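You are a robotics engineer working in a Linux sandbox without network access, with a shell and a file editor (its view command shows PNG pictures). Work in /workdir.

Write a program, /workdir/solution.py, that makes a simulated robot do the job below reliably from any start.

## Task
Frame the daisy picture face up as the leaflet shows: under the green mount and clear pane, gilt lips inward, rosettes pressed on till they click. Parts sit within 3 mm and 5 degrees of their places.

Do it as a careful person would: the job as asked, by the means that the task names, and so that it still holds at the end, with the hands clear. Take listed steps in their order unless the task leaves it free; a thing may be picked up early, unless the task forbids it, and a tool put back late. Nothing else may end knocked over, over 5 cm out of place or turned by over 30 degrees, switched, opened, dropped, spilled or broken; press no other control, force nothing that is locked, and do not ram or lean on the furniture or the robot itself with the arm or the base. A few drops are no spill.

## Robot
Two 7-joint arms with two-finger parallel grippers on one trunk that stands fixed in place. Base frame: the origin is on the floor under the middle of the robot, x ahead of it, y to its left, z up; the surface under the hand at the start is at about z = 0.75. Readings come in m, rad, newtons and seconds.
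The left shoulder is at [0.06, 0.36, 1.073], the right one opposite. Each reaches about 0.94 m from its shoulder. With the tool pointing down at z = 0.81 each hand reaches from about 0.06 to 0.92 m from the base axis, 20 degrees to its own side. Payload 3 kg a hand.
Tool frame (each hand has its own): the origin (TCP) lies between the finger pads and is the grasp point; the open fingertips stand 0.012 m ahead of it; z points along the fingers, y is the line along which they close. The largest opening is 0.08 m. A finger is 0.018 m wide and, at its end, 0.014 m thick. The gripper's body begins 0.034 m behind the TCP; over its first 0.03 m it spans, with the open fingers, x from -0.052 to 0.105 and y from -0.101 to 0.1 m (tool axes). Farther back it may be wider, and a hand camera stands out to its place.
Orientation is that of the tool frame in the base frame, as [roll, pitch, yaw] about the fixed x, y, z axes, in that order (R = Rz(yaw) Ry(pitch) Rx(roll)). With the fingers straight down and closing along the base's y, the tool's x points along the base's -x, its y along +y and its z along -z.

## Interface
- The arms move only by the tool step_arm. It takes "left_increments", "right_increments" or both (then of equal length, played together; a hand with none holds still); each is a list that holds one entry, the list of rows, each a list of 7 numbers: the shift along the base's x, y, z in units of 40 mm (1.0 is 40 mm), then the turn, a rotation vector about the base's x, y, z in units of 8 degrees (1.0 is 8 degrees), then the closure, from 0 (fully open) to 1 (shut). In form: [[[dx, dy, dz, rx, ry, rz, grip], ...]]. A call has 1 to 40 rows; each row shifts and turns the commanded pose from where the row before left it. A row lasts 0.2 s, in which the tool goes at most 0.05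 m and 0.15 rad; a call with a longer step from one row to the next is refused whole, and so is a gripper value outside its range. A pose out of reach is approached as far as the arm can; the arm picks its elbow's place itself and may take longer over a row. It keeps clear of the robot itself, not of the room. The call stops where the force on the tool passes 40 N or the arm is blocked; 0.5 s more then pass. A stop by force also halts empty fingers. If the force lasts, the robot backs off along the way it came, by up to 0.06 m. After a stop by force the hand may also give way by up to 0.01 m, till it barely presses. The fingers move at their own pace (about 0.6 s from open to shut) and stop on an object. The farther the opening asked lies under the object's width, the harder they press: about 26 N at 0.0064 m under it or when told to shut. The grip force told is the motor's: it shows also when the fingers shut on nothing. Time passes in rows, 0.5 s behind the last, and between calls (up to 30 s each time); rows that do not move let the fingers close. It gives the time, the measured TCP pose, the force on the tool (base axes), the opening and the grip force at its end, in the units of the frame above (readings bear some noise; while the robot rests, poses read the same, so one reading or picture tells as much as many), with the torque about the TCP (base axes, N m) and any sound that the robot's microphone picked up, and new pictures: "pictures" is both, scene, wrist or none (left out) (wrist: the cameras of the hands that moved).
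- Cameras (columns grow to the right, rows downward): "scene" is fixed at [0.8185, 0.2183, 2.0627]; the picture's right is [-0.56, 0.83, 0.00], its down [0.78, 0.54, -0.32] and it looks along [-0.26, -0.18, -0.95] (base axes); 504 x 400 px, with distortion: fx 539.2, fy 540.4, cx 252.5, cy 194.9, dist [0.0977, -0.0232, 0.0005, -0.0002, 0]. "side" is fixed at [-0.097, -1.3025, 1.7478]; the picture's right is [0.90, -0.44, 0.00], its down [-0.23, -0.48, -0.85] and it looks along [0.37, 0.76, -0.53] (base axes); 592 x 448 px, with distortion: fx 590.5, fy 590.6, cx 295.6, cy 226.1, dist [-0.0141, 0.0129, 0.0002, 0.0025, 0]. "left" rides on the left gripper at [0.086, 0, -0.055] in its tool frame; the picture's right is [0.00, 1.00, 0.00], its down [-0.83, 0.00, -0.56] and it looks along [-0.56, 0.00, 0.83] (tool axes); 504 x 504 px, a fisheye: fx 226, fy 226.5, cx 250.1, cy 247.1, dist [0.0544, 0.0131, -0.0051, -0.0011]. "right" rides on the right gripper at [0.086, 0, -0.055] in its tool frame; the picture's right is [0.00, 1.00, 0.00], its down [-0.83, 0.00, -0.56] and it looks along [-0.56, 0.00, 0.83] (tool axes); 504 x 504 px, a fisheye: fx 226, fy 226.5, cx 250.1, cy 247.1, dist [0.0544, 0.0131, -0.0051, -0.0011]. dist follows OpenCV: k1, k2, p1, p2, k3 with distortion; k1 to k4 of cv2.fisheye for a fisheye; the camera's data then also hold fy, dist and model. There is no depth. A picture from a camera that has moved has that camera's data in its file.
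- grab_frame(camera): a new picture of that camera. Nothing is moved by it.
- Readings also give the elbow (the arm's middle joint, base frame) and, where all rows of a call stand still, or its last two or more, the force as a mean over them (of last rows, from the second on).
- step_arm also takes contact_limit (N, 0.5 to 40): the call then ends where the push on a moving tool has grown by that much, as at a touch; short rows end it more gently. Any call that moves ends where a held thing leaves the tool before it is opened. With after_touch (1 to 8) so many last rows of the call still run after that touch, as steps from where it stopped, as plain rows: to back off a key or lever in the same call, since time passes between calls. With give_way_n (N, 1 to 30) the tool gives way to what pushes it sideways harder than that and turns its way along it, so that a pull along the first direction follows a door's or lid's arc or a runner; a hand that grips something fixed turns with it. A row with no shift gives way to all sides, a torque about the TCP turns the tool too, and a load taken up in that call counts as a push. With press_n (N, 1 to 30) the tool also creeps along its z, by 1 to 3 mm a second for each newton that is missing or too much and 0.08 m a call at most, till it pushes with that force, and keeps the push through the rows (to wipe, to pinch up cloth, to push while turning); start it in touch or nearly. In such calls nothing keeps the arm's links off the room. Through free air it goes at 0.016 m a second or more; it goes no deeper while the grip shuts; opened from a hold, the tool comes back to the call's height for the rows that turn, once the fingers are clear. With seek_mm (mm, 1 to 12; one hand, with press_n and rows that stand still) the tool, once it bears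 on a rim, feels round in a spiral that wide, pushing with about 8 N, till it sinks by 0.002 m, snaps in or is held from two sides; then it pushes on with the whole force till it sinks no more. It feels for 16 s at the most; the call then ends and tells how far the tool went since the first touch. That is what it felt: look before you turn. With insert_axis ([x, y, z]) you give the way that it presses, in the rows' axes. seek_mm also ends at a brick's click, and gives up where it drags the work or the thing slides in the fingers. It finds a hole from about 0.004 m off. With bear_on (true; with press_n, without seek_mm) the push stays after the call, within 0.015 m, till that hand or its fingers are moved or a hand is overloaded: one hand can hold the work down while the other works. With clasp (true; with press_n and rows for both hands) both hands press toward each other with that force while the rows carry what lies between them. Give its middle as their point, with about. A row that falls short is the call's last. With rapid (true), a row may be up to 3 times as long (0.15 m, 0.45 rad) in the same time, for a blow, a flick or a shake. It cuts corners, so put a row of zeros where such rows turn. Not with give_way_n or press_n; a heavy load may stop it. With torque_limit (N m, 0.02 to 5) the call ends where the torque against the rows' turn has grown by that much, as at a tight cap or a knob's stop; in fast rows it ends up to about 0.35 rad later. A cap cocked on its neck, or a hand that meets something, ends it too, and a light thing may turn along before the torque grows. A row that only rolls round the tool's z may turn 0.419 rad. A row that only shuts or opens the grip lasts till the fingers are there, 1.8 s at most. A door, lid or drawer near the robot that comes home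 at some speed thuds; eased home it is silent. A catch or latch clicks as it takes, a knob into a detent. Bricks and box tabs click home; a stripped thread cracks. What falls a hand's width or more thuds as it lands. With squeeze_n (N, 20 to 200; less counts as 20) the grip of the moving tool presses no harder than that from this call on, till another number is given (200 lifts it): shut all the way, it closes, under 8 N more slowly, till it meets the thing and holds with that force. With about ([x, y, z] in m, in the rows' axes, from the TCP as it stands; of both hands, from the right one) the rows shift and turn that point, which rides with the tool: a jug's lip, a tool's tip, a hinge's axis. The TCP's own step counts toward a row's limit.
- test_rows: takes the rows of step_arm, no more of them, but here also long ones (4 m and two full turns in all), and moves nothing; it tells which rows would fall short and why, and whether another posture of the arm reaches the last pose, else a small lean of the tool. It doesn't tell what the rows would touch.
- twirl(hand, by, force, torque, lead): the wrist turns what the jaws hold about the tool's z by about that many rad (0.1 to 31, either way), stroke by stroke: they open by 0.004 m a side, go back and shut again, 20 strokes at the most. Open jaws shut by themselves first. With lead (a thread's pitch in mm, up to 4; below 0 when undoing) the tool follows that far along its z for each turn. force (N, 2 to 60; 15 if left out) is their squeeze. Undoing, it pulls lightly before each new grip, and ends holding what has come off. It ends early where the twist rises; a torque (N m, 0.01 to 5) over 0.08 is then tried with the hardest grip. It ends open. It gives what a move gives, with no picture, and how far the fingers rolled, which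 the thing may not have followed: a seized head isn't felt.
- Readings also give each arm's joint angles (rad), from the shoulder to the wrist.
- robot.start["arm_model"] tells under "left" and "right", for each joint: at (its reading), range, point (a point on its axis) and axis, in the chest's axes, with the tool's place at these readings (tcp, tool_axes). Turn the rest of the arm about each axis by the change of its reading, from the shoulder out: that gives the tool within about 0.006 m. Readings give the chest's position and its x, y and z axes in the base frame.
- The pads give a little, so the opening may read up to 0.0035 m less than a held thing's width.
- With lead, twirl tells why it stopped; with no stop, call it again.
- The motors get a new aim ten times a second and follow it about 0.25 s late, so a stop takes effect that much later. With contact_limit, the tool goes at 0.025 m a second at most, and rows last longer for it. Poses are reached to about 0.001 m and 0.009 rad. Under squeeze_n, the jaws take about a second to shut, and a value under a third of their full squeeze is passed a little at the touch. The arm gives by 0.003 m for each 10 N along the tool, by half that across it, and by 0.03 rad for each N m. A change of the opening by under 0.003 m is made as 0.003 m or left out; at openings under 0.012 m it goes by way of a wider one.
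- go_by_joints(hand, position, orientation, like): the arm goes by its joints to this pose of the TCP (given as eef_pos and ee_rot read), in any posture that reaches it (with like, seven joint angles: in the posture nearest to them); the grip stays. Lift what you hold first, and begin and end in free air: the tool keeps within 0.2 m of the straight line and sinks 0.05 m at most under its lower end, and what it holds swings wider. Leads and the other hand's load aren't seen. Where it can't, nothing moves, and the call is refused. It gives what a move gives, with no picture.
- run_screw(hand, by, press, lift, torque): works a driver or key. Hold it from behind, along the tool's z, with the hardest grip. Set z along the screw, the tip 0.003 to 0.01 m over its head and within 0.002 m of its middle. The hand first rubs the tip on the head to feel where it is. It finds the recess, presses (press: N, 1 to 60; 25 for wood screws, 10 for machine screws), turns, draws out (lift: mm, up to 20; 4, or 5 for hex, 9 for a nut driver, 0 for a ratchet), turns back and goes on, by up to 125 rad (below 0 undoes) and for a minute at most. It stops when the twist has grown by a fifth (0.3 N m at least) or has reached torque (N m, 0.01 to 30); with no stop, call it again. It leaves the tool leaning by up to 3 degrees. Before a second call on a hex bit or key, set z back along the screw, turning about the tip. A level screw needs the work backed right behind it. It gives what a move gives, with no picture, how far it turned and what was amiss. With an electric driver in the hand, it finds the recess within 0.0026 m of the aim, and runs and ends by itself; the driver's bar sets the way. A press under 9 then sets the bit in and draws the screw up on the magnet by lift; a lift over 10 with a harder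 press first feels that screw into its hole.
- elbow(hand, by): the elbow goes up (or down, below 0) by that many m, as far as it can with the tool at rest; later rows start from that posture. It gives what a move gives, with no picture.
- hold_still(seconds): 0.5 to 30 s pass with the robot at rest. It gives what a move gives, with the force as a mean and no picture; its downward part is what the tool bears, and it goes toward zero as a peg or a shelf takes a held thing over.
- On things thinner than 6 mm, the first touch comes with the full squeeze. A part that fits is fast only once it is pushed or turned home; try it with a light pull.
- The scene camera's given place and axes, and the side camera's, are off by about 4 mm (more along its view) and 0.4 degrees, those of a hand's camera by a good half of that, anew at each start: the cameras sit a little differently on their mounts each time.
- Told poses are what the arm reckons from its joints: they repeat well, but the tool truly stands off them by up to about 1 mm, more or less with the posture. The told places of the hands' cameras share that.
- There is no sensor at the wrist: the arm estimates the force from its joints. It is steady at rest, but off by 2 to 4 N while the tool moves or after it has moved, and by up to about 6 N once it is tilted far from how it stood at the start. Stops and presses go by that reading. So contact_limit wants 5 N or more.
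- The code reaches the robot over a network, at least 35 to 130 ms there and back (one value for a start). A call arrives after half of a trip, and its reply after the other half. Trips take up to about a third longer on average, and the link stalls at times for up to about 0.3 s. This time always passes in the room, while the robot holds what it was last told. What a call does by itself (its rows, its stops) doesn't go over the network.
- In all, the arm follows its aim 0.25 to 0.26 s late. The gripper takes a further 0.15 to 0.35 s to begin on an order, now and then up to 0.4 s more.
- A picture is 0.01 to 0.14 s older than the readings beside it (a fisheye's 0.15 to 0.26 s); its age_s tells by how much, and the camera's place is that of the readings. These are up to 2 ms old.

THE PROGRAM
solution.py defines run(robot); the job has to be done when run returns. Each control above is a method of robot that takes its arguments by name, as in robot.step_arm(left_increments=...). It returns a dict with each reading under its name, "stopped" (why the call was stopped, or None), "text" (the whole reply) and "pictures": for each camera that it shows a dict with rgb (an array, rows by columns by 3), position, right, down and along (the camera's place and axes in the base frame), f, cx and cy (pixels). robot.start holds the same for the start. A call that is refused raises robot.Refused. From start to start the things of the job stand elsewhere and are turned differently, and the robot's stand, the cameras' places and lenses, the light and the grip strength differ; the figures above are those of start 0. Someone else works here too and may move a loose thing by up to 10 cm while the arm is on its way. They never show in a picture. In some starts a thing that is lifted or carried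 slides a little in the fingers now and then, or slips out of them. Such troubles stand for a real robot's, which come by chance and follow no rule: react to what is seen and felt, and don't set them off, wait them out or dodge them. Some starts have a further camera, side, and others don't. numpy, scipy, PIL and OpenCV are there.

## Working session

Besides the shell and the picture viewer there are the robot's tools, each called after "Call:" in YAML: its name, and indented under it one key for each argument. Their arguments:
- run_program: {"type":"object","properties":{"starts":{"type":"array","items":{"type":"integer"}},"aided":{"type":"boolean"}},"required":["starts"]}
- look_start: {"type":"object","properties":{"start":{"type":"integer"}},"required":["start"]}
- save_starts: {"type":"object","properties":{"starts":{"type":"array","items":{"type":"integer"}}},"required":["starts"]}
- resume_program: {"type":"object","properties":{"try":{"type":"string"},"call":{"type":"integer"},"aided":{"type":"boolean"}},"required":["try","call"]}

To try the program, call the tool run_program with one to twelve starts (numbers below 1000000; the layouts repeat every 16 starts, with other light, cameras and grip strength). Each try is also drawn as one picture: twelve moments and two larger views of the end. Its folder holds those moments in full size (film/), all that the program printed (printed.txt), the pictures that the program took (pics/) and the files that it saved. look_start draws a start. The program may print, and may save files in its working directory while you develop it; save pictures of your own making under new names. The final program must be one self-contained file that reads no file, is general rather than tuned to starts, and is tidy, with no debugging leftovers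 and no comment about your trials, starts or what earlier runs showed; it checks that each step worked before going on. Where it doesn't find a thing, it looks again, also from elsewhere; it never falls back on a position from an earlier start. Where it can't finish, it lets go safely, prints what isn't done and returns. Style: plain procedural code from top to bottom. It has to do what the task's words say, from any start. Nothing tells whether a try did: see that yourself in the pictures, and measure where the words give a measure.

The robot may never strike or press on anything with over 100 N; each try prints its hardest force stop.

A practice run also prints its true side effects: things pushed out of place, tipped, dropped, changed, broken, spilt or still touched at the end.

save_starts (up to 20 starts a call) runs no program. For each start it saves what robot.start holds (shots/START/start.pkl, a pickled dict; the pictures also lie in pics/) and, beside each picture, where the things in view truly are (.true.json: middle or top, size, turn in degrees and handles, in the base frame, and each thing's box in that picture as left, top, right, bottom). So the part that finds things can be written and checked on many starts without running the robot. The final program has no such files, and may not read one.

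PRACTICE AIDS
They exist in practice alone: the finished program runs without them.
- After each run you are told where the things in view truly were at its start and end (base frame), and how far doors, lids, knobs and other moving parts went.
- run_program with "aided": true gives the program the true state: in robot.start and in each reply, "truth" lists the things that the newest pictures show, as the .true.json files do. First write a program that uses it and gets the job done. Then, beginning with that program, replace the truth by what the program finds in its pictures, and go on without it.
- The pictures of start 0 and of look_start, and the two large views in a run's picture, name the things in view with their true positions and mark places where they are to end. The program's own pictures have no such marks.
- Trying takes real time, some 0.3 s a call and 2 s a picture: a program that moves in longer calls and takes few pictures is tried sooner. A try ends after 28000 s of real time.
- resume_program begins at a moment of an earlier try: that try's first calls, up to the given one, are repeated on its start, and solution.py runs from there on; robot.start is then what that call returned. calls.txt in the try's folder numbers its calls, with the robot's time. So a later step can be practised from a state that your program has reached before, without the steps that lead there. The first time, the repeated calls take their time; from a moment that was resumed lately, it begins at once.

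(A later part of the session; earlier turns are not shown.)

```bash
cd /workdir && cat src/c2_find.py && grep -n "rack" src/*.py | grep -v "^src/e_sheets" | head -40
```

```text
# ---------------------------------------------------------------- picking things out of pictures

FIRM = 1e-5
GROUND = ('board', 'cleats', 'pins', 'notched blocks', 'rack')


def mean_over(image, rows, columns):
    return cv2.blur(image.astype(np.float32), (columns, rows), borderType=cv2.BORDER_CONSTANT)


def spot_back(view):
    """The pose of the patch, as large as the back, that is darkest and reddest against its surroundings."""
    best = (-np.inf, None)
    for yaw in range(-15, 16, 5):
        points = grid(np.array([0.6, 0, 0.75 - TABLE]), turned(yaw), (0.4, 0.5), 0.004)
        colours, shown = colours_at(view, points)
        shown &= unmasked(view, points, [])
        logs = np.log(colours)
        rating = np.where(mean_over(shown, 47, 57) > 0.99, np.inf, -np.inf)
        for tone in ((logs[..., 0] - logs[..., 1]) / 0.14, -logs.mean(axis=-1) / 0.4):
            around = mean_over(tone * shown, 55, 65) / (mean_over(shown, 55, 65) + 1e-6)
            rating = np.minimum(rating, mean_over(tone, 41, 51) - around)
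        if rating.max() > best[0]:
            best = (rating.max(), (points[np.unravel_index(rating.argmax(), rating.shape)], turned(yaw)))
    return best[1]


def plan_view(view, height):
    """Points around the camera at a height, in 2 mm squares, and what a picture shows there of wood and of gold."""
    origin, axes = camera(view)
    points = grid(np.array([*(origin + 0.15 * axes[:, 2])[:2], level(height)]), np.eye(3), (0.28, 0.28), 0.002)
    colours, shown = colours_at(view, points)
    shown &= unmasked(view, points, fixtures()[1:])
    shown &= np.linalg.norm(points[..., :2] - origin[:2], axis=-1) < 1.7 * (origin[2] - level(height))
    looks = likeness(colours)
    return points, (looks[WOOD] * shown).astype(np.float32), (looks[GOLD] * shown).astype(np.float32)


def peaks_of(rating, least):
    if rating.max() <= least:
        return []
    rows, columns = np.nonzero((rating > least) & (rating >= cv2.dilate(rating, np.ones((9, 9)))))
    return [(float(rating[row, column]), 0.002 * (np.array([row, column, 0]) - [len(rating) // 2] * np.array([1, 1, 0])))
            for row, column in zip(rows, columns)]


def bars_in(likely, middle, yaw, turn):
    """Guesses at rails from how much each point of a turned plan looks like the middle line of one."""
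    found = []
    for kind in ('long rail', 'short rail'):
        half = int(SIZE[kind][0] / 0.004)
        weakest = cv2.erode(likely, np.ones((2 * half - 7, 1)))
        beyond = np.maximum(np.roll(likely, half + 7, axis=0), np.roll(likely, -half - 7, axis=0))
        rating = 0.6 * mean_over(likely, 2 * half + 1, 1) + 0.4 * weakest - 0.4 * beyond
        found += [{'kind': kind, 'rating': value, 'p': middle + turned(yaw) @ offset - 0.007 * UP, 'R': turned(yaw + turn)}
                  for value, offset in peaks_of(rating, 0.55)]
    return found


def turned_plan(image, yaw):
    return cv2.warpAffine(image, cv2.getRotationMatrix2D((len(image) // 2, len(image) // 2), -yaw, 1), image.shape)


def spot_rails(view):
    """Guesses at rails: bars of dark wood with a gilt line down one side."""
    points, wood, gold = plan_view(view, BOARD + 0.012)
    found = []
    for yaw in range(0, 180, 3):
        bar = mean_over(turned_plan(wood, yaw), 3, 7)
        line = np.minimum(2 * mean_over(cv2.dilate(turned_plan(gold, yaw), np.ones((1, 3))), 9, 1), 1)
        for side in (1, -1):
            likely = np.minimum(np.roll(bar, side, axis=1), np.roll(line, -5 * side, axis=1))
            found += bars_in(likely, points.mean(axis=(0, 1)), yaw, 90 - 90 * side)
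    return found


def spot_plain_bars(view):
    """Guesses at rails whose gilt lip is hidden: bars of dark wood that nothing known accounts for."""
    (points, wood, _), origin = plan_view(view, BOARD + 0.012), camera(view)[0]
    known = fixtures() + [back()] + laid_sheets() + [body(part) for part in state['loose'] + seated()]
    met = materials_met(origin, (points - origin).reshape(-1, 3), known).reshape(wood.shape)
    wood[cv2.dilate(np.uint8((met == WOOD) | (met == MASKED)), np.ones((3, 3))) > 0] *= 0.45
    return [guess for yaw in range(0, 180, 3)
            for guess in bars_in(cv2.GaussianBlur(turned_plan(wood, yaw), (0, 0), 3, sigmaY=1), points.mean(axis=(0, 1)), yaw, 0)]


def spot_rosettes(view):
    """Guesses at rosettes: patches of gold as large as one."""
    points, _, gold = plan_view(view, 0.0)
    disc = cv2.getStructuringElement(cv2.MORPH_ELLIPSE, (13, 13)).astype(np.float32)
    rating = cv2.filter2D(cv2.GaussianBlur(gold, (0, 0), 1.5), -1, disc / disc.sum())
    return [{'kind': 'rosette', 'rating': value, 'p': points.mean(axis=(0, 1)) + offset, 'R': np.eye(3)}
            for value, offset in peaks_of(rating, 0.65)]


def shows_peg_hole(view, rosette):
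    """Whether a rosette's upper face is smooth with a dark hole, rather than set with petals."""
    spokes = np.array([rosette['R'] @ turned(angle)[:, 0] for angle in range(0, 360, 6)])
    radii = (0.0005, 0.001, 0.0015, 0.007, 0.008, 0.009)
    colours, _ = colours_at(view, rosette['p'] + 0.004 * rosette['R'][:, 2] + np.multiply.outer(radii, spokes))
    middle, ring = np.log(colours[..., :2].mean(axis=-1)).reshape(2, 3, -1).mean(axis=1)
    return np.median(ring) - middle.mean() > max(0.15, 8 * np.abs(ring - np.roll(ring, 2)).mean())


def shows_pin_hole(view, rail):
    """Whether a rail's upper face has a spot on it that is much darker than the wood all round."""
    along, half = rail['R'][:, 0], SIZE[rail['kind']][:2] / 2 - (0.01, 0)
    points = grid(rail['p'] + 0.007 * UP, np.column_stack([along, np.cross(UP, along)]), half, 0.001)
    colours, shown = colours_at(view, points)
    light = np.where(shown & unmasked(view, points, []), np.log(mean_over(colours.mean(axis=-1), 2, 2)), np.nan)
    around = np.min([light[:-10, 4:-4], light[10:, 4:-4], light[5:-5, :-8], light[5:-5, 8:]], axis=0)
    return bool((around - light[5:-5, 4:-4] > 0.6).any())


def shows_daisies(view):
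    """Whether the pocket shows both blue sky and pale petals, rather than one plain colour."""
    colours, _ = colours_at(view, grid(from_frame([0, 0, SHEET[2]]), state['frame'][1], SHEET[:2] / 2 - 0.019, 0.003))
    return np.ptp(np.percentile(np.log(colours[..., 2] / colours[..., 0]), (10, 90))) > 0.2


def round_sheet(inset):
    """Points round a sheet, in its own axes, so far inside its outline."""
    along = np.linspace(-0.85, 0.85, 8)[:, None]
    sides = [normal * (SHEET / 2 - inset) + along * np.abs(np.cross(normal, UP)) * SHEET / 2
             for normal in (turned(yaw)[:, 0] for yaw in (0, 90, 180, 270))]
    return np.vstack(sides)


def sheet_poses(guesses):
    """Poses from rows of x, y, the height of the lowest corner, yaw, pitch and roll, all in the frame's axes."""
    axes = Rotation.from_euler('ZYX', guesses[:, 3:], degrees=True).as_matrix()
    return from_frame(guesses[:, :3] + np.outer(np.abs(axes[:, 2]) @ SHEET / 2, UP)), state['frame'][1] @ axes


def passing(sheet, origin, points):
    """How far outside a sheet's outline the rays from a camera through some points meet its plane."""
    start, rays = (origin - sheet[1]) @ sheet[2], (points - origin) @ sheet[2]
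    return (np.abs(start[:2] - rays[..., :2] * start[2] / (rays[..., 2:] + 1e-12)) - SHEET[:2] / 2).max(axis=-1)


def rate_sheets(views, guesses, margin):
    """How much greener than their surroundings the rims of sheets at these poses look, the other sheets' rims aside."""
    middles, axes = sheet_poses(guesses)
    points = middles[:, None] + np.vstack([round_sheet(min(margin, 0.007)), round_sheet(-margin)]) @ axes.transpose(0, 2, 1)
    rating = np.zeros(len(guesses))
    for view in views:
        colours, shown = colours_at(view, points)
        inside, outside = np.split(np.where(shown, np.log(colours[..., 1] / colours[..., 0]), np.nan), 2, axis=1)
        contrast = np.nan_to_num(np.clip((inside - outside - 0.01) / 0.04, -1, 1))
        for sheet in laid_sheets()[-1:] + waiting_sheets():
            inside, outside = np.split(passing(sheet, camera(view)[0], points), 2, axis=1)
            contrast[(inside < 0.004) & (outside > -0.004)] *= 0.3
        rating += contrast.mean(axis=1)
    return np.where((guesses[:, 2] < TABLE - 0.003) | (guesses[:, 2] > RACK + 0.003), -np.inf, rating)


def spot_sheet(views):
    """Guesses at the pose of a sheet that has fallen, best first, bred from a wide scatter of poses."""
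    random = np.random.default_rng(0)
    spread = random.choice([0.4, 1.0], (30000, 1)) * (0.07, 0, 0, 40, 15, 0)
    guesses = random.normal(0, spread) + random.uniform((0, -0.1, TABLE, 0, 0, -80), (0, 0.45, RACK, 0, 0, 80), spread.shape)
    for margin, kept in ((0.016, 400), (0.012, 250), (0.009, 150), (0.006, 80), (0.004, 40), (0.0025, 20)):
        guesses = guesses[np.argsort(-rate_sheets(views, guesses, margin))[:kept]]
        for _ in range(4):
            offspring = guesses[:, None] + random.normal(0, margin * np.array([0.5, 0.5, 0.5, 300, 300, 300]), (kept, 25, 6))
            offspring[:, 0] = guesses
            rating = rate_sheets(views, offspring.reshape(-1, 6), margin).reshape(kept, -1)
            guesses = offspring[np.arange(kept), rating.argmax(axis=1)]
    state['debug2'] = np.sort(-rating.max(axis=1))  # DEV
    return list(zip(*sheet_poses(guesses[np.argsort(-rating.max(axis=1))])))


def resting(middle, axes, pressed, inset):
    """The pose in which a sheet comes to rest on the kit under a load at an offset from its middle.

    The sheet counts as smaller by an inset. Also tells how far the kit reaches up through the given pose.
    """
    centre, own = to_frame(middle), state['frame'][1].T @ axes
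    stack = [dict(solid, top=(layer + 1) * SHEET[2]) for layer in range(state['laid']) for solid in sheet_shape(layer)]
    ground = stack + SHAPE['back'][:1] + SHAPE['back'][5:] + [solid for name in GROUND for solid in SHAPE[name]]
    supports = []
    for solid in next_sheet(middle, axes)[0]:
        outline = centre[:2] + (solid['outline'] * (1 - 2 * inset / SHEET[:2])) @ own[:2, :2].T
        supports += [(*corner, TABLE) for corner in outline]
        for other in ground:
            area, corners = cv2.intersectConvexConvex(np.float32(1000 * outline), np.float32(1000 * other['outline']))
            supports += [(*corner / 1000, other['top']) for corner in corners[:, 0]] if area > 0 else []
    supports = np.array(supports) - centre + SHEET[2] / 2 * UP
    plane = linprog([*(pressed @ state['frame'][1])[:2], 1], -np.column_stack([supports[:, :2], np.ones(len(supports))]),
                    -supports[:, 2], bounds=[(-2, 2), (-2, 2), (None, None)]).x
    normal = state['frame'][1] @ [-plane[0], -plane[1], 1]
    tilt = Rotation.align_vectors([normal], [axes[:, 2]])[0].as_matrix()
    return (middle + plane[2] * UP, tilt @ axes), (supports @ own[:, 2]).max() / own[2, 2]


def surroundings(part):
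    """All that may hide a part or run into its outline."""
    near = [other for other in state['loose'] + seated() if other is not part and np.linalg.norm(other['p'] - part['p']) < 0.18]
    rim = [board()] if past_rim(part['p']).any() else []
    return fixtures() + [back()] + rim + laid_sheets() + [body(other) for other in near]


def best_of(fits):
    return max(fits, key=lambda found: found[0])


def unlikeliness(part, point, axes):
    """How much a pose is rated down: fully if the part would lie inside something, a little if it would float over the board."""
    x, y, z = to_frame(point)
    underside = z + (edge_points([(SHAPE[part['kind']], np.zeros(3), np.eye(3))])[:, 1:] @ axes[2, 1:]).min()
    if underside < (0 if abs(x) < 0.08 and abs(y) < 0.1 else TABLE) - 0.005 or reaches_into(point[None], fixtures(), 0.003):
        return 1.0
    alone = gaps([footprint(dict(part, p=point, R=axes))], obstacles(part)[1:]).min() > 0.003
    return 0.15 if alone and underside > BOARD + 0.003 else 0.0


def fit_posture(part, views, roll, turn=0, slid=0.0, spans=(10, 5, 2.5, 2)):
    """The best fit of a part that is rolled, turned and slid lengthwise, rated by the share of its outline that pictures bear out.

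    Poses in which it lies flat or leans on the board's rim are preferred to others.
    """
    shape, rosette, (raised, rarity) = SHAPE[part['kind']], part['kind'] == 'rosette', POSTURES[roll]

    def fitted(point, height, axes, height_doubt, tilt_doubts, spans, penalty=0.0):
        doubt = (0.01, 0.01, height_doubt, *tilt_doubts, FIRM if rosette else 5)
        pose, share = fit(views, [(shape, np.array([*point[:2], height]), axes)], surroundings(part), doubt, spans)
        return share - penalty - rarity - unlikeliness(part, *pose), *pose

    point, axes = part['p'] + slid * part['R'][:, 0], turned(heading(part['R'][:, 0]) + turn, 0, roll)
    fits = [fitted(point, point[2], axes, 0.01, (FIRM, FIRM), spans, 0.1)]
    _, point, axes = fits[0]
    for height in level(np.array([BOARD, TABLE]) + SIZE[part['kind']][2] / 2 + raised):
        if abs(point[2] - height) < (0.008 if roll else 0.003):
            fits.append(fitted(point, height, axes, FIRM, (FIRM, FIRM), spans if roll else spans[-2:]))
    outward = past_rim(point, 0.004)
    if rosette and 0 < np.linalg.norm(outward) < 0.018:
        tilts = [turned(frame_yaw() + heading(outward), tilt, roll) for tilt in (38, 45)]
        fits += [fitted(point, level(BOARD + 0.002), tilt, 0.003, (FIRM, 2), spans[1:]) for tilt in tilts]
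    if best_of(fits)[0] < 0.8:
        tilts = [turned(frame_yaw() + yaw, 40, roll) for yaw in (180, 90, -90, 0)] if rosette else [axes]
        fits += [fitted(point, point[2], tilt, 0.01, (15, 15), spans, 0.15) for tilt in tilts]
    return best_of(fits)


def fit_part(part, views, rolls):
    """A part's pose and rating from pictures; a rail that does not fit them well in the first posture is tried in the others."""
    fits = [fit_posture(part, views, rolls[0])]
    if fits[0][0] < 0.88 and part['kind'] != 'rosette':
        fits += [fit_posture(part, views, roll, turn) for roll, turn in product(rolls, (0, 180)) if turn or roll != rolls[0]]
        fits += [fit_posture(part, views, rolls[0], slid=slid) for slid in (0.012, -0.012)]
        share, point, axes = best_of(fits)
        if 0.3 < share < 0.7:
            fits += [fit_posture(dict(part, p=point, R=axes), views, roll, turn) for roll, turn in product(rolls, (0, 180))]
    state['debug3'] = [round(found[0], 2) for found in fits]  # DEV
    return dict(zip(('share', 'p', 'R'), best_of(fits)))


def taken_for(guess, part):
    """Whether a guess only repeats a part that is known already."""
    if gaps([footprint(guess)], [footprint(part)]).min() > -0.004:
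        return False
    rosettes = (guess['kind'] == 'rosette') + (part['kind'] == 'rosette')
    return rosettes == 2 or guess['rating'] < 0.7 or (rosettes == 0 and abs(guess['R'][:, 0] @ part['R'][:, 0]) > 0.95)


def missing_kinds():
    return [kind for kind, seats in state['free'].items() if sum(part['kind'] == kind for part in state['loose']) < len(seats)]


def add_parts(guesses, views):
    """Adds to the loose parts those guesses that pictures bear out, as far as there are seats for them."""
    known, wanted = len(state['loose']), missing_kinds()
    for guess in sorted(guesses, key=lambda guess: -guess['rating']):
        nearby = np.linalg.norm(past_rim(guess['p'])) < 0.2
        if guess['kind'] in wanted and nearby and not any(taken_for(guess, part) for part in state['loose'] + seated()):
            state['loose'].append(dict(guess, seen_by=set()))
    for part in state['loose'][known:]:
        part.update(fit_part(part, views, list(POSTURES)))
    likely = [part for part in state['loose'] if part['share'] > (0.4 if part['kind'] == 'rosette' else 0.5)]
    likely.sort(key=lambda part: -part['share'])
    state['loose'] = []
    for kind, seats in state['free'].items():
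        state['loose'] += [part for part in likely if part['kind'] == kind][:len(seats)]


def pick_out_parts(views, last_seen):
    """Renews the list of loose parts from pictures; one that is missing may still lie, half hidden, where it was last seen."""
    state['loose'] = []
    add_parts([guess for view in views for guess in spot_rosettes(view) + spot_rails(view)], views)
    if set(missing_kinds()) - {'rosette'}:
        add_parts([guess for view in views for guess in spot_plain_bars(view)], views)
    add_parts([dict(part, rating=0.7) for part in last_seen], views)
src/a_head.py:7:own axes have their origin in the middle of the back's plate, x toward the leaflet and y toward the rack.
src/c1_vision.py:55:    'rack': [box((x, 0.25), (0.01, 0.067), BOARD, RACK, MASKED) for x in (0.025, -0.045)],
src/c1_vision.py:75:    return [(SHAPE['cleats'] + SHAPE['rack'], origin, axes), (SHAPE['leaflet'], origin, axes @ turned(0, 0, 90))]
src/c1_vision.py:98:def racked_sheet(slot):
src/c1_vision.py:104:    return [racked_sheet(slot) for _, slot in SHEETS[state['laid'] + 1:]]
src/c2_find.py:4:GROUND = ('board', 'cleats', 'pins', 'notched blocks', 'rack')
src/c3_look.py:70:def find_racked_sheet(slot):
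src/c3_look.py:73:    shape, middle, axes = racked_sheet(slot)
src/c3_look.py:99:    """The pose of the sheet that has left the rack but is not in the frame, or None."""
```

```bash
cd /workdir && cat src/b_motion.py src/c3_look.py
```

```text
# ---------------------------------------------------------------- moving the arms
# A hand's attitude is (yaw, pitch, roll) counted from fingers straight down, camera toward the robot.

def tool(hand):
    reading = state['reading']
    return np.array(reading[hand + '_eef_pos']), Rotation.from_euler('xyz', reading[hand + '_ee_rot']).as_matrix()


def other_hand(hand):
    return 'left' if hand == 'right' else 'right'


def tool_axes(attitude):
    return turned(*attitude) @ DOWN


def wrist_turn(hand, position, yaw):
    """How far the wrist stands from the middle of its range at this yaw."""
    return wrapped(yaw - heading(position[:2] - SHOULDER[hand]) + 45 * SIDE[hand])


def unwound(hand, position, attitude):
    """The same attitude, with the yaw counted through the wrist's range."""
    middle = heading(position[:2] - SHOULDER[hand]) - 45 * SIDE[hand]
    return np.array([middle + wrist_turn(hand, position, attitude[0]), *attitude[1:]])


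def attitude_from(axes):
    return Rotation.from_matrix(axes @ DOWN).as_euler('ZYX', degrees=True)


def attitude_of(hand):
    position, axes = tool(hand)
    return unwound(hand, position, attitude_from(axes))


def hand_for(held, point, axes):
    """The hand's pose that brings what it holds to a pose."""
    hand_axes = axes @ held[1].T
    return point - hand_axes @ held[0], attitude_from(hand_axes)


def within_reach(hand, position, yaw):
    distance = np.linalg.norm(position[:2] - SHOULDER[hand])
    return NEAREST <= distance <= FARTHEST and abs(wrist_turn(hand, position, yaw)) <= 150


def width_held(hand):
    return state['reading'][hand + '_opening']


def rows_through(hand, way, step, turn):
    """Rows from where the hand is through waypoints (position, attitude) or (position, attitude, opening)."""
    position, attitude, opening = tool(hand)[0], attitude_of(hand), state['opening'][hand]
    rows = []
    for waypoint in way:
        stretch = waypoint[0] - position
        swing = unwound(hand, waypoint[0], waypoint[1]) - attitude
        spread = waypoint[2] - opening if len(waypoint) > 2 else 0.0
        count = int(np.ceil(max(np.linalg.norm(stretch) / step, np.hypot(abs(swing[0]) + abs(swing[2]), swing[1]) / turn, 1)))
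        for _ in range(count):
            spin = Rotation.from_matrix(turned(*(attitude + swing / count)) @ turned(*attitude).T)
            position, attitude, opening = position + stretch / count, attitude + swing / count, opening + spread / count
            row = [*(stretch / count / 0.04), *(spin.as_rotvec(degrees=True) / 8), np.clip(1 - opening / WIDE, 0, 1)]
            rows.append([float(value) for value in row])
    return rows


def play(hand, rows, **options):
    """Runs the rows and tells whether a touch ended them early."""
    for first in range(0, len(rows), 40):
        batch = rows[first:first + 40]
        reading = state['reading'] = state['robot'].step_arm(**{hand + '_increments': [batch]}, **options)
        state['opening'][hand] = WIDE * (1 - batch[-1][6])
        state['clicked'] |= 'snap' in reading['text'] or 'click' in reading['text']
        if reading['stopped']:
            if 'left the tool' in reading['stopped']:
                raise Setback('the part slipped out of the fingers')
            if 'contact_limit' not in options and 'press_n' not in options:
                raise Setback(f"the {hand} hand was stopped: {reading['stopped']}")
            return True
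    return False


def move(hand, *way, step=0.04, turn=7.5, **options):
    touched = play(hand, rows_through(hand, way, step, turn), **options)
    if not options and 'out of reach' in state['reading']['text'] and np.linalg.norm(tool(hand)[0] - way[-1][0]) > 0.005:
        raise Setback(f'the {hand} hand did not reach its place')
    return touched


def arm_follows(hand, way):
    verdict = state['robot'].test_rows(**{hand + '_increments': [rows_through(hand, way, 1.0, 60)]})
    return 'fall short' not in verdict['text']


def shift(hand, by, **options):
    return move(hand, (tool(hand)[0] + by, attitude_of(hand)), **options)


def settle(hand, position, attitude):
    """Takes out what is left of the error after a move."""
    for _ in range(2):
        off = np.abs(tool(hand)[0] - position).max()
        askew = np.abs(wrapped(attitude_of(hand) - attitude)).max()
        if off < 0.0004 and askew < 0.2:
            return
        move(hand, (position, attitude), step=0.005, turn=2)


def comes_down(hand, pose, step):
    """Lowers the hand gently and tells whether nothing was in the way."""
    return any(not move(hand, pose, step=step, contact_limit=7) or tool(hand)[0][2] < pose[0][2] + 0.002 for _ in range(2))


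def set_opening(hand, opening):
    if abs(opening - state['opening'][hand]) > 1e-6:
        play(hand, [[0.0] * 6 + [float(np.clip(1 - opening / WIDE, 0, 1))]])


def route(start, start_yaw, goal, goal_yaw, height):
    """Waypoints from one place to another at a height, turning only where the leaflet leaves room."""
    def clear_of_leaflet(point):
        x, y, _ = to_frame(point)
        return np.array([*from_frame([min(x, 0.02), y, 0])[:2], point[2]])

    above_start, above_goal = np.array([*start[:2], max(height, start[2])]), np.array([*goal[:2], max(height, goal[2])])
    leave, arrive = clear_of_leaflet(above_start), clear_of_leaflet(above_goal)
    way = [(above_start, start_yaw), (leave, start_yaw), (0.75 * leave + 0.25 * arrive, start_yaw),
           (0.25 * leave + 0.75 * arrive, goal_yaw), (arrive, goal_yaw), (above_goal, goal_yaw), (goal, goal_yaw)]
    before = [start] + [point for point, _ in way]
    return [(point, (yaw, 0, 0)) for (point, yaw), last in zip(way, before)
            if np.linalg.norm(point - last) > 1e-6 or point is goal]


def park(hand):
    """Lifts the open hand, takes it out of the way and sets the arm upright; a tightly folded arm first reaches out."""
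    if state['parked'][hand]:
        return
    attitude, rest = attitude_of(hand), np.array([0.40, 0.55 * SIDE[hand], 1.05])
    distance = np.linalg.norm(tool(hand)[0][:2] - SHOULDER[hand])
    outward = (tool(hand)[0][:2] - SHOULDER[hand]) / distance
    high = np.array([*(SHOULDER[hand] + outward * np.clip(distance, 0.35, 0.7)), rest[2]])
    for reach in (0, 0.035):
        low = tool(hand)[0] + reach * np.array([*outward, 0.3])
        way = [(low, attitude), (low + max(0.87 - low[2], 0) * UP, attitude), (high, attitude, WIDE), (rest, (0, 0, 0))]
        play(hand, rows_through(hand, way, 0.045, 7.5))
        if tool(hand)[0][2] > 0.95:
            break
    else:
        raise Setback(f'the {hand} hand does not rise')
    if abs(state['reading'][hand + '_joint angles'][2]) > 0.3 or np.linalg.norm(tool(hand)[0] - rest) > 0.02:
        upright = Rotation.from_matrix(DOWN).as_euler('xyz').tolist()
        state['reading'] = state['robot'].go_by_joints(hand=hand, position=rest.tolist(), orientation=upright, like=UPRIGHT_ARM)
    state['parked'][hand] = True


def untwist():
    """Parks an arm whose shoulder has wound itself toward the end of its range."""
    for hand in HANDS:
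        if abs(state['reading'][hand + '_joint angles'][0]) > 1.7:
            park(hand)


def call_on(hand):
    """Gives the board to one hand."""
    park(other_hand(hand))
    state['parked'][hand] = False
    state['frame'] = state['frames'].get(hand, state['frame'])


def travel(hand, goal, yaw):
    """Takes the empty hand to a place over the board, above all that stands on it."""
    call_on(hand)
    start = tool(hand)[0]
    over_sheets = state['laid'] < len(SHEETS) and max(to_frame(start)[1], to_frame(goal)[1]) > 0.06
    move(hand, *route(start, attitude_of(hand)[0], goal, yaw, level(0.22 if over_sheets else 0.07)))


def feel_height(hand, point, yaw, doubt=0.002):
    """Comes down on a point with shut fingers and tells how much higher its surface lies than expected."""
    set_opening(hand, 0)
    travel(hand, point + (TIP + 0.025) * UP, yaw)
    for limit in (6, 10):
        move(hand, (point + (TIP - 0.006 - doubt) * UP, (yaw, 0, 0)), step=0.0015, contact_limit=limit)
        excess = tool(hand)[0][2] - TIP - point[2]
        if excess < doubt:
            break
    shift(hand, 0.03 * UP, step=0.015)
    return excess


def slide(hand, top, path, attitude, opening, step=0.003):
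    """Bears on something with the fingertips and draws it through a path of offsets from there."""
    call_on(hand)
    set_opening(hand, opening)
    if attitude[1]:
        travel(hand, top + 0.2 * UP, attitude[0])
        move(hand, (top + 0.2 * UP, attitude), (top + (TIP + 0.025) * UP, attitude))
    else:
        travel(hand, top + (TIP + 0.025) * UP, attitude[0])
    move(hand, (top + (TIP - 0.01) * UP, attitude), step=0.0015, contact_limit=5)
    move(hand, *[(tool(hand)[0] + by, attitude) for by in [0, 0, 0, *path]], step=step, press_n=5)
    shift(hand, (0.2 if attitude[1] else 0.03) * UP, step=0.012)




# ---------------------------------------------------------------- looking

NUDGED = (0.002, 0.002, 0.0003, FIRM, FIRM, 0.7)
LOOKOUTS = ((0.52, 0.06, 1.04), (0.42, 0.16, 1.08), (0.62, -0.04, 1.08))
ROUNDS = (
    (('left', -0.04, 0.27, 0), ('left', -0.04, 0.05, -60),
     ('right', -0.04, -0.1, 0), ('right', -0.04, -0.32, 0), ('right', 0, -0.2, 90)),
    (('right', -0.06, -0.42, 45), ('right', -0.12, -0.12, 120), ('right', 0.02, 0.02, 0),
     ('left', -0.12, 0.08, -120), ('left', 0.02, 0.2, -90), ('left', -0.06, 0.42, -45)))
SHEET_ROUNDS = (((0.04, 0.34), (0.04, 0.2), (0.04, 0.04)), ((-0.04, -0.08), (-0.06, 0.14), (-0.04, 0.44)))


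def snap(hand):
    state['reading'] = state['robot'].hold_still(seconds=0.5)
    return make_view(hand, state['robot'].grab_frame(camera=hand)['pictures'][hand])


def look_from(hand, point, yaw):
    """A picture from as near to a place as the hand gets with ease."""
    outward = point[:2] - SHOULDER[hand]
    distance = np.linalg.norm(outward)
    travel(hand, np.array([*(SHOULDER[hand] + outward * np.clip(distance, 0.36, 0.77) / distance), point[2]]), yaw)
    return balance(snap(hand))


def find_frame(hand):
    """Finds the frame's back, feels how high its plate lies and corrects the hand's camera on its outline."""
    call_on(hand)
    state['mount'][hand] = np.zeros(6)
    for x, y, z in LOOKOUTS:
        move(hand, (np.array([x, y * SIDE[hand], z]), (0, 0, 0), WIDE))
        view = snap(hand)
        state['frame'] = spot_back(view)
        state['frame'], share = fit([balance(view)], [back()], fixtures(), (0.01, 0.01, 0.005, FIRM, FIRM, 4), (8, 4, 2))
        if share > 0.7:
            break
    else:
        raise Setback("the frame's back is not to be seen")
    yaws = frame_yaw() + SIDE[hand] * np.array([20, -70, -160])
    views = [look_from(hand, from_frame([0, 0, 0.085]) + 0.035 * turned(yaw)[:, 0], yaw) for yaw in yaws]
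    plate = from_frame([0, 0, feel_height(hand, from_frame([0, 0, 0]), yaws[-1], 0.015)])
    pose, share = fit(views, [(SHAPE['back'], plate, state['frame'][1])], fixtures(),
                      (0.01, 0.01, FIRM, FIRM, FIRM, 3), (14, 7, 3, 2), (0.004, 0.5))
    if share < 0.6:
        raise Setback("the frame's back does not show clearly")
    state['frame'] = state['frames'][hand] = pose


def follow_frame(view, others, doubt=NUDGED, spans=(6, 3, 2)):
    """Keeps the frame's pose true to a picture, as the board may have been nudged."""
    targets = [back()] + [body(part) for part in seated()]
    (origin, axes), share = fit([view], targets, fixtures() + laid_sheets() + others, doubt, spans)
    if share > 0.4:
        by, turn = origin - state['frame'][0], turned(heading(axes[:, 0]) - frame_yaw())
        state['frames'] = {hand: (pose[0] + by, turn @ pose[1]) for hand, pose in state['frames'].items()}
        state['frame'] = origin, axes


def check_frame():
    """Looks at the frame from above, in case the board has been pushed."""
    call_on('left')
    set_opening('left', WIDE)
    for height in (0.2, 0.11):
        view = look_from('left', from_frame([0.02, 0, height]), frame_yaw())
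        follow_frame(view, [], (0.01, 0.01, FIRM, FIRM, FIRM, 2), (14, 7, 3, 2))


def find_racked_sheet(slot):
    """The pose of the sheet that stands in a slot, or None."""
    set_opening('left', WIDE)
    shape, middle, axes = racked_sheet(slot)
    for x, y, z in ((0.04, -0.07, 0.225), (0.0, -0.1, 0.2), (-0.04, -0.06, 0.24)):
        view = look_from('left', from_frame([x, slot + y, z]), frame_yaw())
        for off in (0, 0.015, -0.015, 0.03, -0.03):
            sheet = (shape, middle + off * axes[:, 0], axes)
            pose, share = fit([view], [sheet], fixtures(), (0.01, FIRM, 0.002, 2, FIRM, FIRM), (12, 6, 3, 2))
            if share > 0.65 and abs(pose[1][2, 2]) < 0.1:
                return pose
    return None


def fit_fallen_sheet(views, guess):
    """Fits of a sheet near a guess, as it is and as it would rest; over the frame, a pose that cannot rest is rated down."""
    fits, at_rest = [], resting(*guess, np.zeros(3), 0.0015)[0]
    for start, doubt in ((guess, (0.005, 0.005, 0.005, 3, 3, 3)), (at_rest, (0.005, 0.005, 0.001, 0.5, 0.5, 3))):
        pose, share = fit(views, [next_sheet(*start)], fixtures(), doubt, (6, 3, 2))
        if np.linalg.norm(to_frame(pose[0])) < 0.06:
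            rests = [resting(*pose, np.zeros(3), inset)[0] for inset in (0.003, 0)]
            off = min(np.abs(edge_points([next_sheet(*rest)]) - edge_points([next_sheet(*pose)]))[:, 2].max() for rest in rests)
            share -= np.clip(25 * (off - 0.002), 0, 0.2)
        if all(np.linalg.norm(pose[0] - other) > 0.005 for _, other, _ in laid_sheets() + waiting_sheets()):
            fits.append((share, *pose))
    return fits


def find_fallen_sheet():
    """The pose of the sheet that has left the rack but is not in the frame, or None."""
    call_on('left')
    set_opening('left', WIDE)
    views, guesses = [], []
    for places, needed in zip(SHEET_ROUNDS, (0.86, 0.62)):
        views += [look_from('left', from_frame([x, y, 0.24]), frame_yaw()) for x, y in places]
        guesses += spot_sheet(views)[:8]
        share, middle, axes = best_of([found for guess in guesses for found in fit_fallen_sheet(views, guess)] + [(0, None, None)])
        note('  fallen', '%.2f 0' % share, *([mm(to_frame(middle)), np.round(Rotation.from_matrix(axes).as_euler('ZYX', degrees=True), 1)] if share else []))  # DEV
        if share > needed:
            return middle, axes @ turned(0 if axes[:, 0] @ state['frame'][1][:, 0] > 0 else 180)
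    return None


def fit_held_sheet(view, middle, axes, edge):
    """The pose of a sheet that may have slid in the fingers, and the share of its outline seen."""
    slides = [axes @ turned(edge) @ [x, y, 0] for x in (0, 0.009, -0.009) for y in (0, -0.007, -0.014, -0.021, 0.007)]
    doubt = (0.004, 0.004, 0.0005, 0.2, 0.2, 3)
    fits = [fit([view], [next_sheet(middle + by, axes)], fixtures(), doubt, (12, 6, 3, 2)) for by in slides]
    return max(fits, key=lambda found: found[1])


def look_at_held_sheet(hand, held, edge):
    """Measures with the other hand's camera how a hand holds the sheet that hangs over the frame."""
    (position, axes), other = tool(hand), other_hand(hand)
    expected, frame = (position + axes @ held[0], axes @ held[1] @ turned(-edge)), state['frames'][other]
    state['parked'][other] = False
    for x, z in ((0.0, 0.23), (0.04, 0.26)):
        move(other, (from_frame([x, 0.15 * SIDE[other], z]), (frame_yaw() - SIDE[other] * (90 + edge % 180 / 2), 0, 0), WIDE))
        view = balance(snap(other))
        view['gripper'] += gripper_of(hand)
        hiding = fixtures() + laid_sheets() + [next_sheet(expected[0] + frame[0] - state['frame'][0], expected[1])]
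        frame, _ = fit([view], [(SHAPE['back'], *frame)], hiding, NUDGED, (6, 3, 2))
        offset = frame[0] - state['frame'][0]
        (middle, own), share = fit_held_sheet(view, expected[0] + offset, expected[1], edge)
        note('  sheet in hand', '%.2f' % share, mm(turned(-edge) @ expected[1].T @ (middle - offset - expected[0])), np.round(Rotation.from_matrix(expected[1].T @ own).as_rotvec(degrees=True), 1), mm(offset))  # DEV
        if share > 0.65:
            break
    park(other)
    check_sheet_held(hand)
    slid = np.abs(edge_points([next_sheet(middle - offset, own)]) - edge_points([next_sheet(*expected)])).max() > 0.003
    return (axes.T @ (middle - offset - position), axes.T @ own @ turned(edge)) if slid and share > 0.5 else held


def survey():
    """Looks over the board till all the loose parts are found, from further places if need be."""
    views, last_seen = [], state['loose']
    for places in ROUNDS:
        for hand, x, y, yaw in places:
            call_on(hand)
            set_opening(hand, WIDE)
            views.append(look_from(hand, from_frame([x, y, 0.17]), frame_yaw() + yaw))
        pick_out_parts(views, last_seen)
        if not missing_kinds():
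            break
    state['surveyed'] = True


def look_at_part(hand, part, grasp):
    """Measures a part from close by, just before it is taken."""
    call_on(hand)
    set_opening(hand, 0.06)
    across = turned(grasp['yaw'])[:, 1]
    aside = -0.05 * np.sign(across @ (part['p'] - state['frame'][0])) * across
    views = [look_from(hand, grasp['position'] + offset, grasp['yaw']) for offset in (aside + 0.09 * UP, 0.05 * UP)]
    face_up = dict(part, **fit_part(part, views, [roll for roll in POSTURES if roll != 180]))
    holes = any((shows_peg_hole if part['kind'] == 'rosette' else shows_pin_hole)(view, face_up) for view in views)
    part.update(fit_part(part, views, [180]) if holes else face_up)
    still_there = fit(views[-1:], [body(part)], surroundings(part), [FIRM] * 6, (2,))[1] > 0.4
    if part['share'] < 0.55 or not still_there:
        raise Setback(f"the {part['kind']} is not where it was seen")
    part['seen_by'].add(hand)


def look_at_held(plan):
    """Measures the frame and the part that hangs over it in one picture; gives the part's pose in the tool's axes."""
    hand, part, grasp = plan['hand'], plan['part'], plan['grasp']
    view, (position, axes) = balance(snap(hand)), tool(hand)
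    turn = axes @ tool_axes((grasp['yaw'], 0, 0)).T
    middle, own = position + turn @ (part['p'] - grasp['position']), turn @ part['R']
    if part['kind'] == 'rosette':
        own, doubt = axes @ DOWN, (0.0005, 0.001, 0.003, FIRM, FIRM, FIRM)
    else:
        doubt = (0.001, 0.001, 0.003, FIRM, 1.5, 0.7)
    pose, share = fit([view], [(SHAPE[part['kind']], middle, own)], surroundings(part), doubt, (10, 5, 2.5, 2))
    if share < 0.4:
        raise Setback(f"the {part['kind']} does not show in the fingers")
    half = SIZE[part['kind']] / 2 + 0.001
    loose = [body(other) for other in state['loose'] if other is not part]
    follow_frame(view, loose + [([box((0, 0), half[:2], -half[2], half[2], MASKED)], *pose)])
    return axes.T @ (pose[0] - position), axes.T @ pose[1]
```

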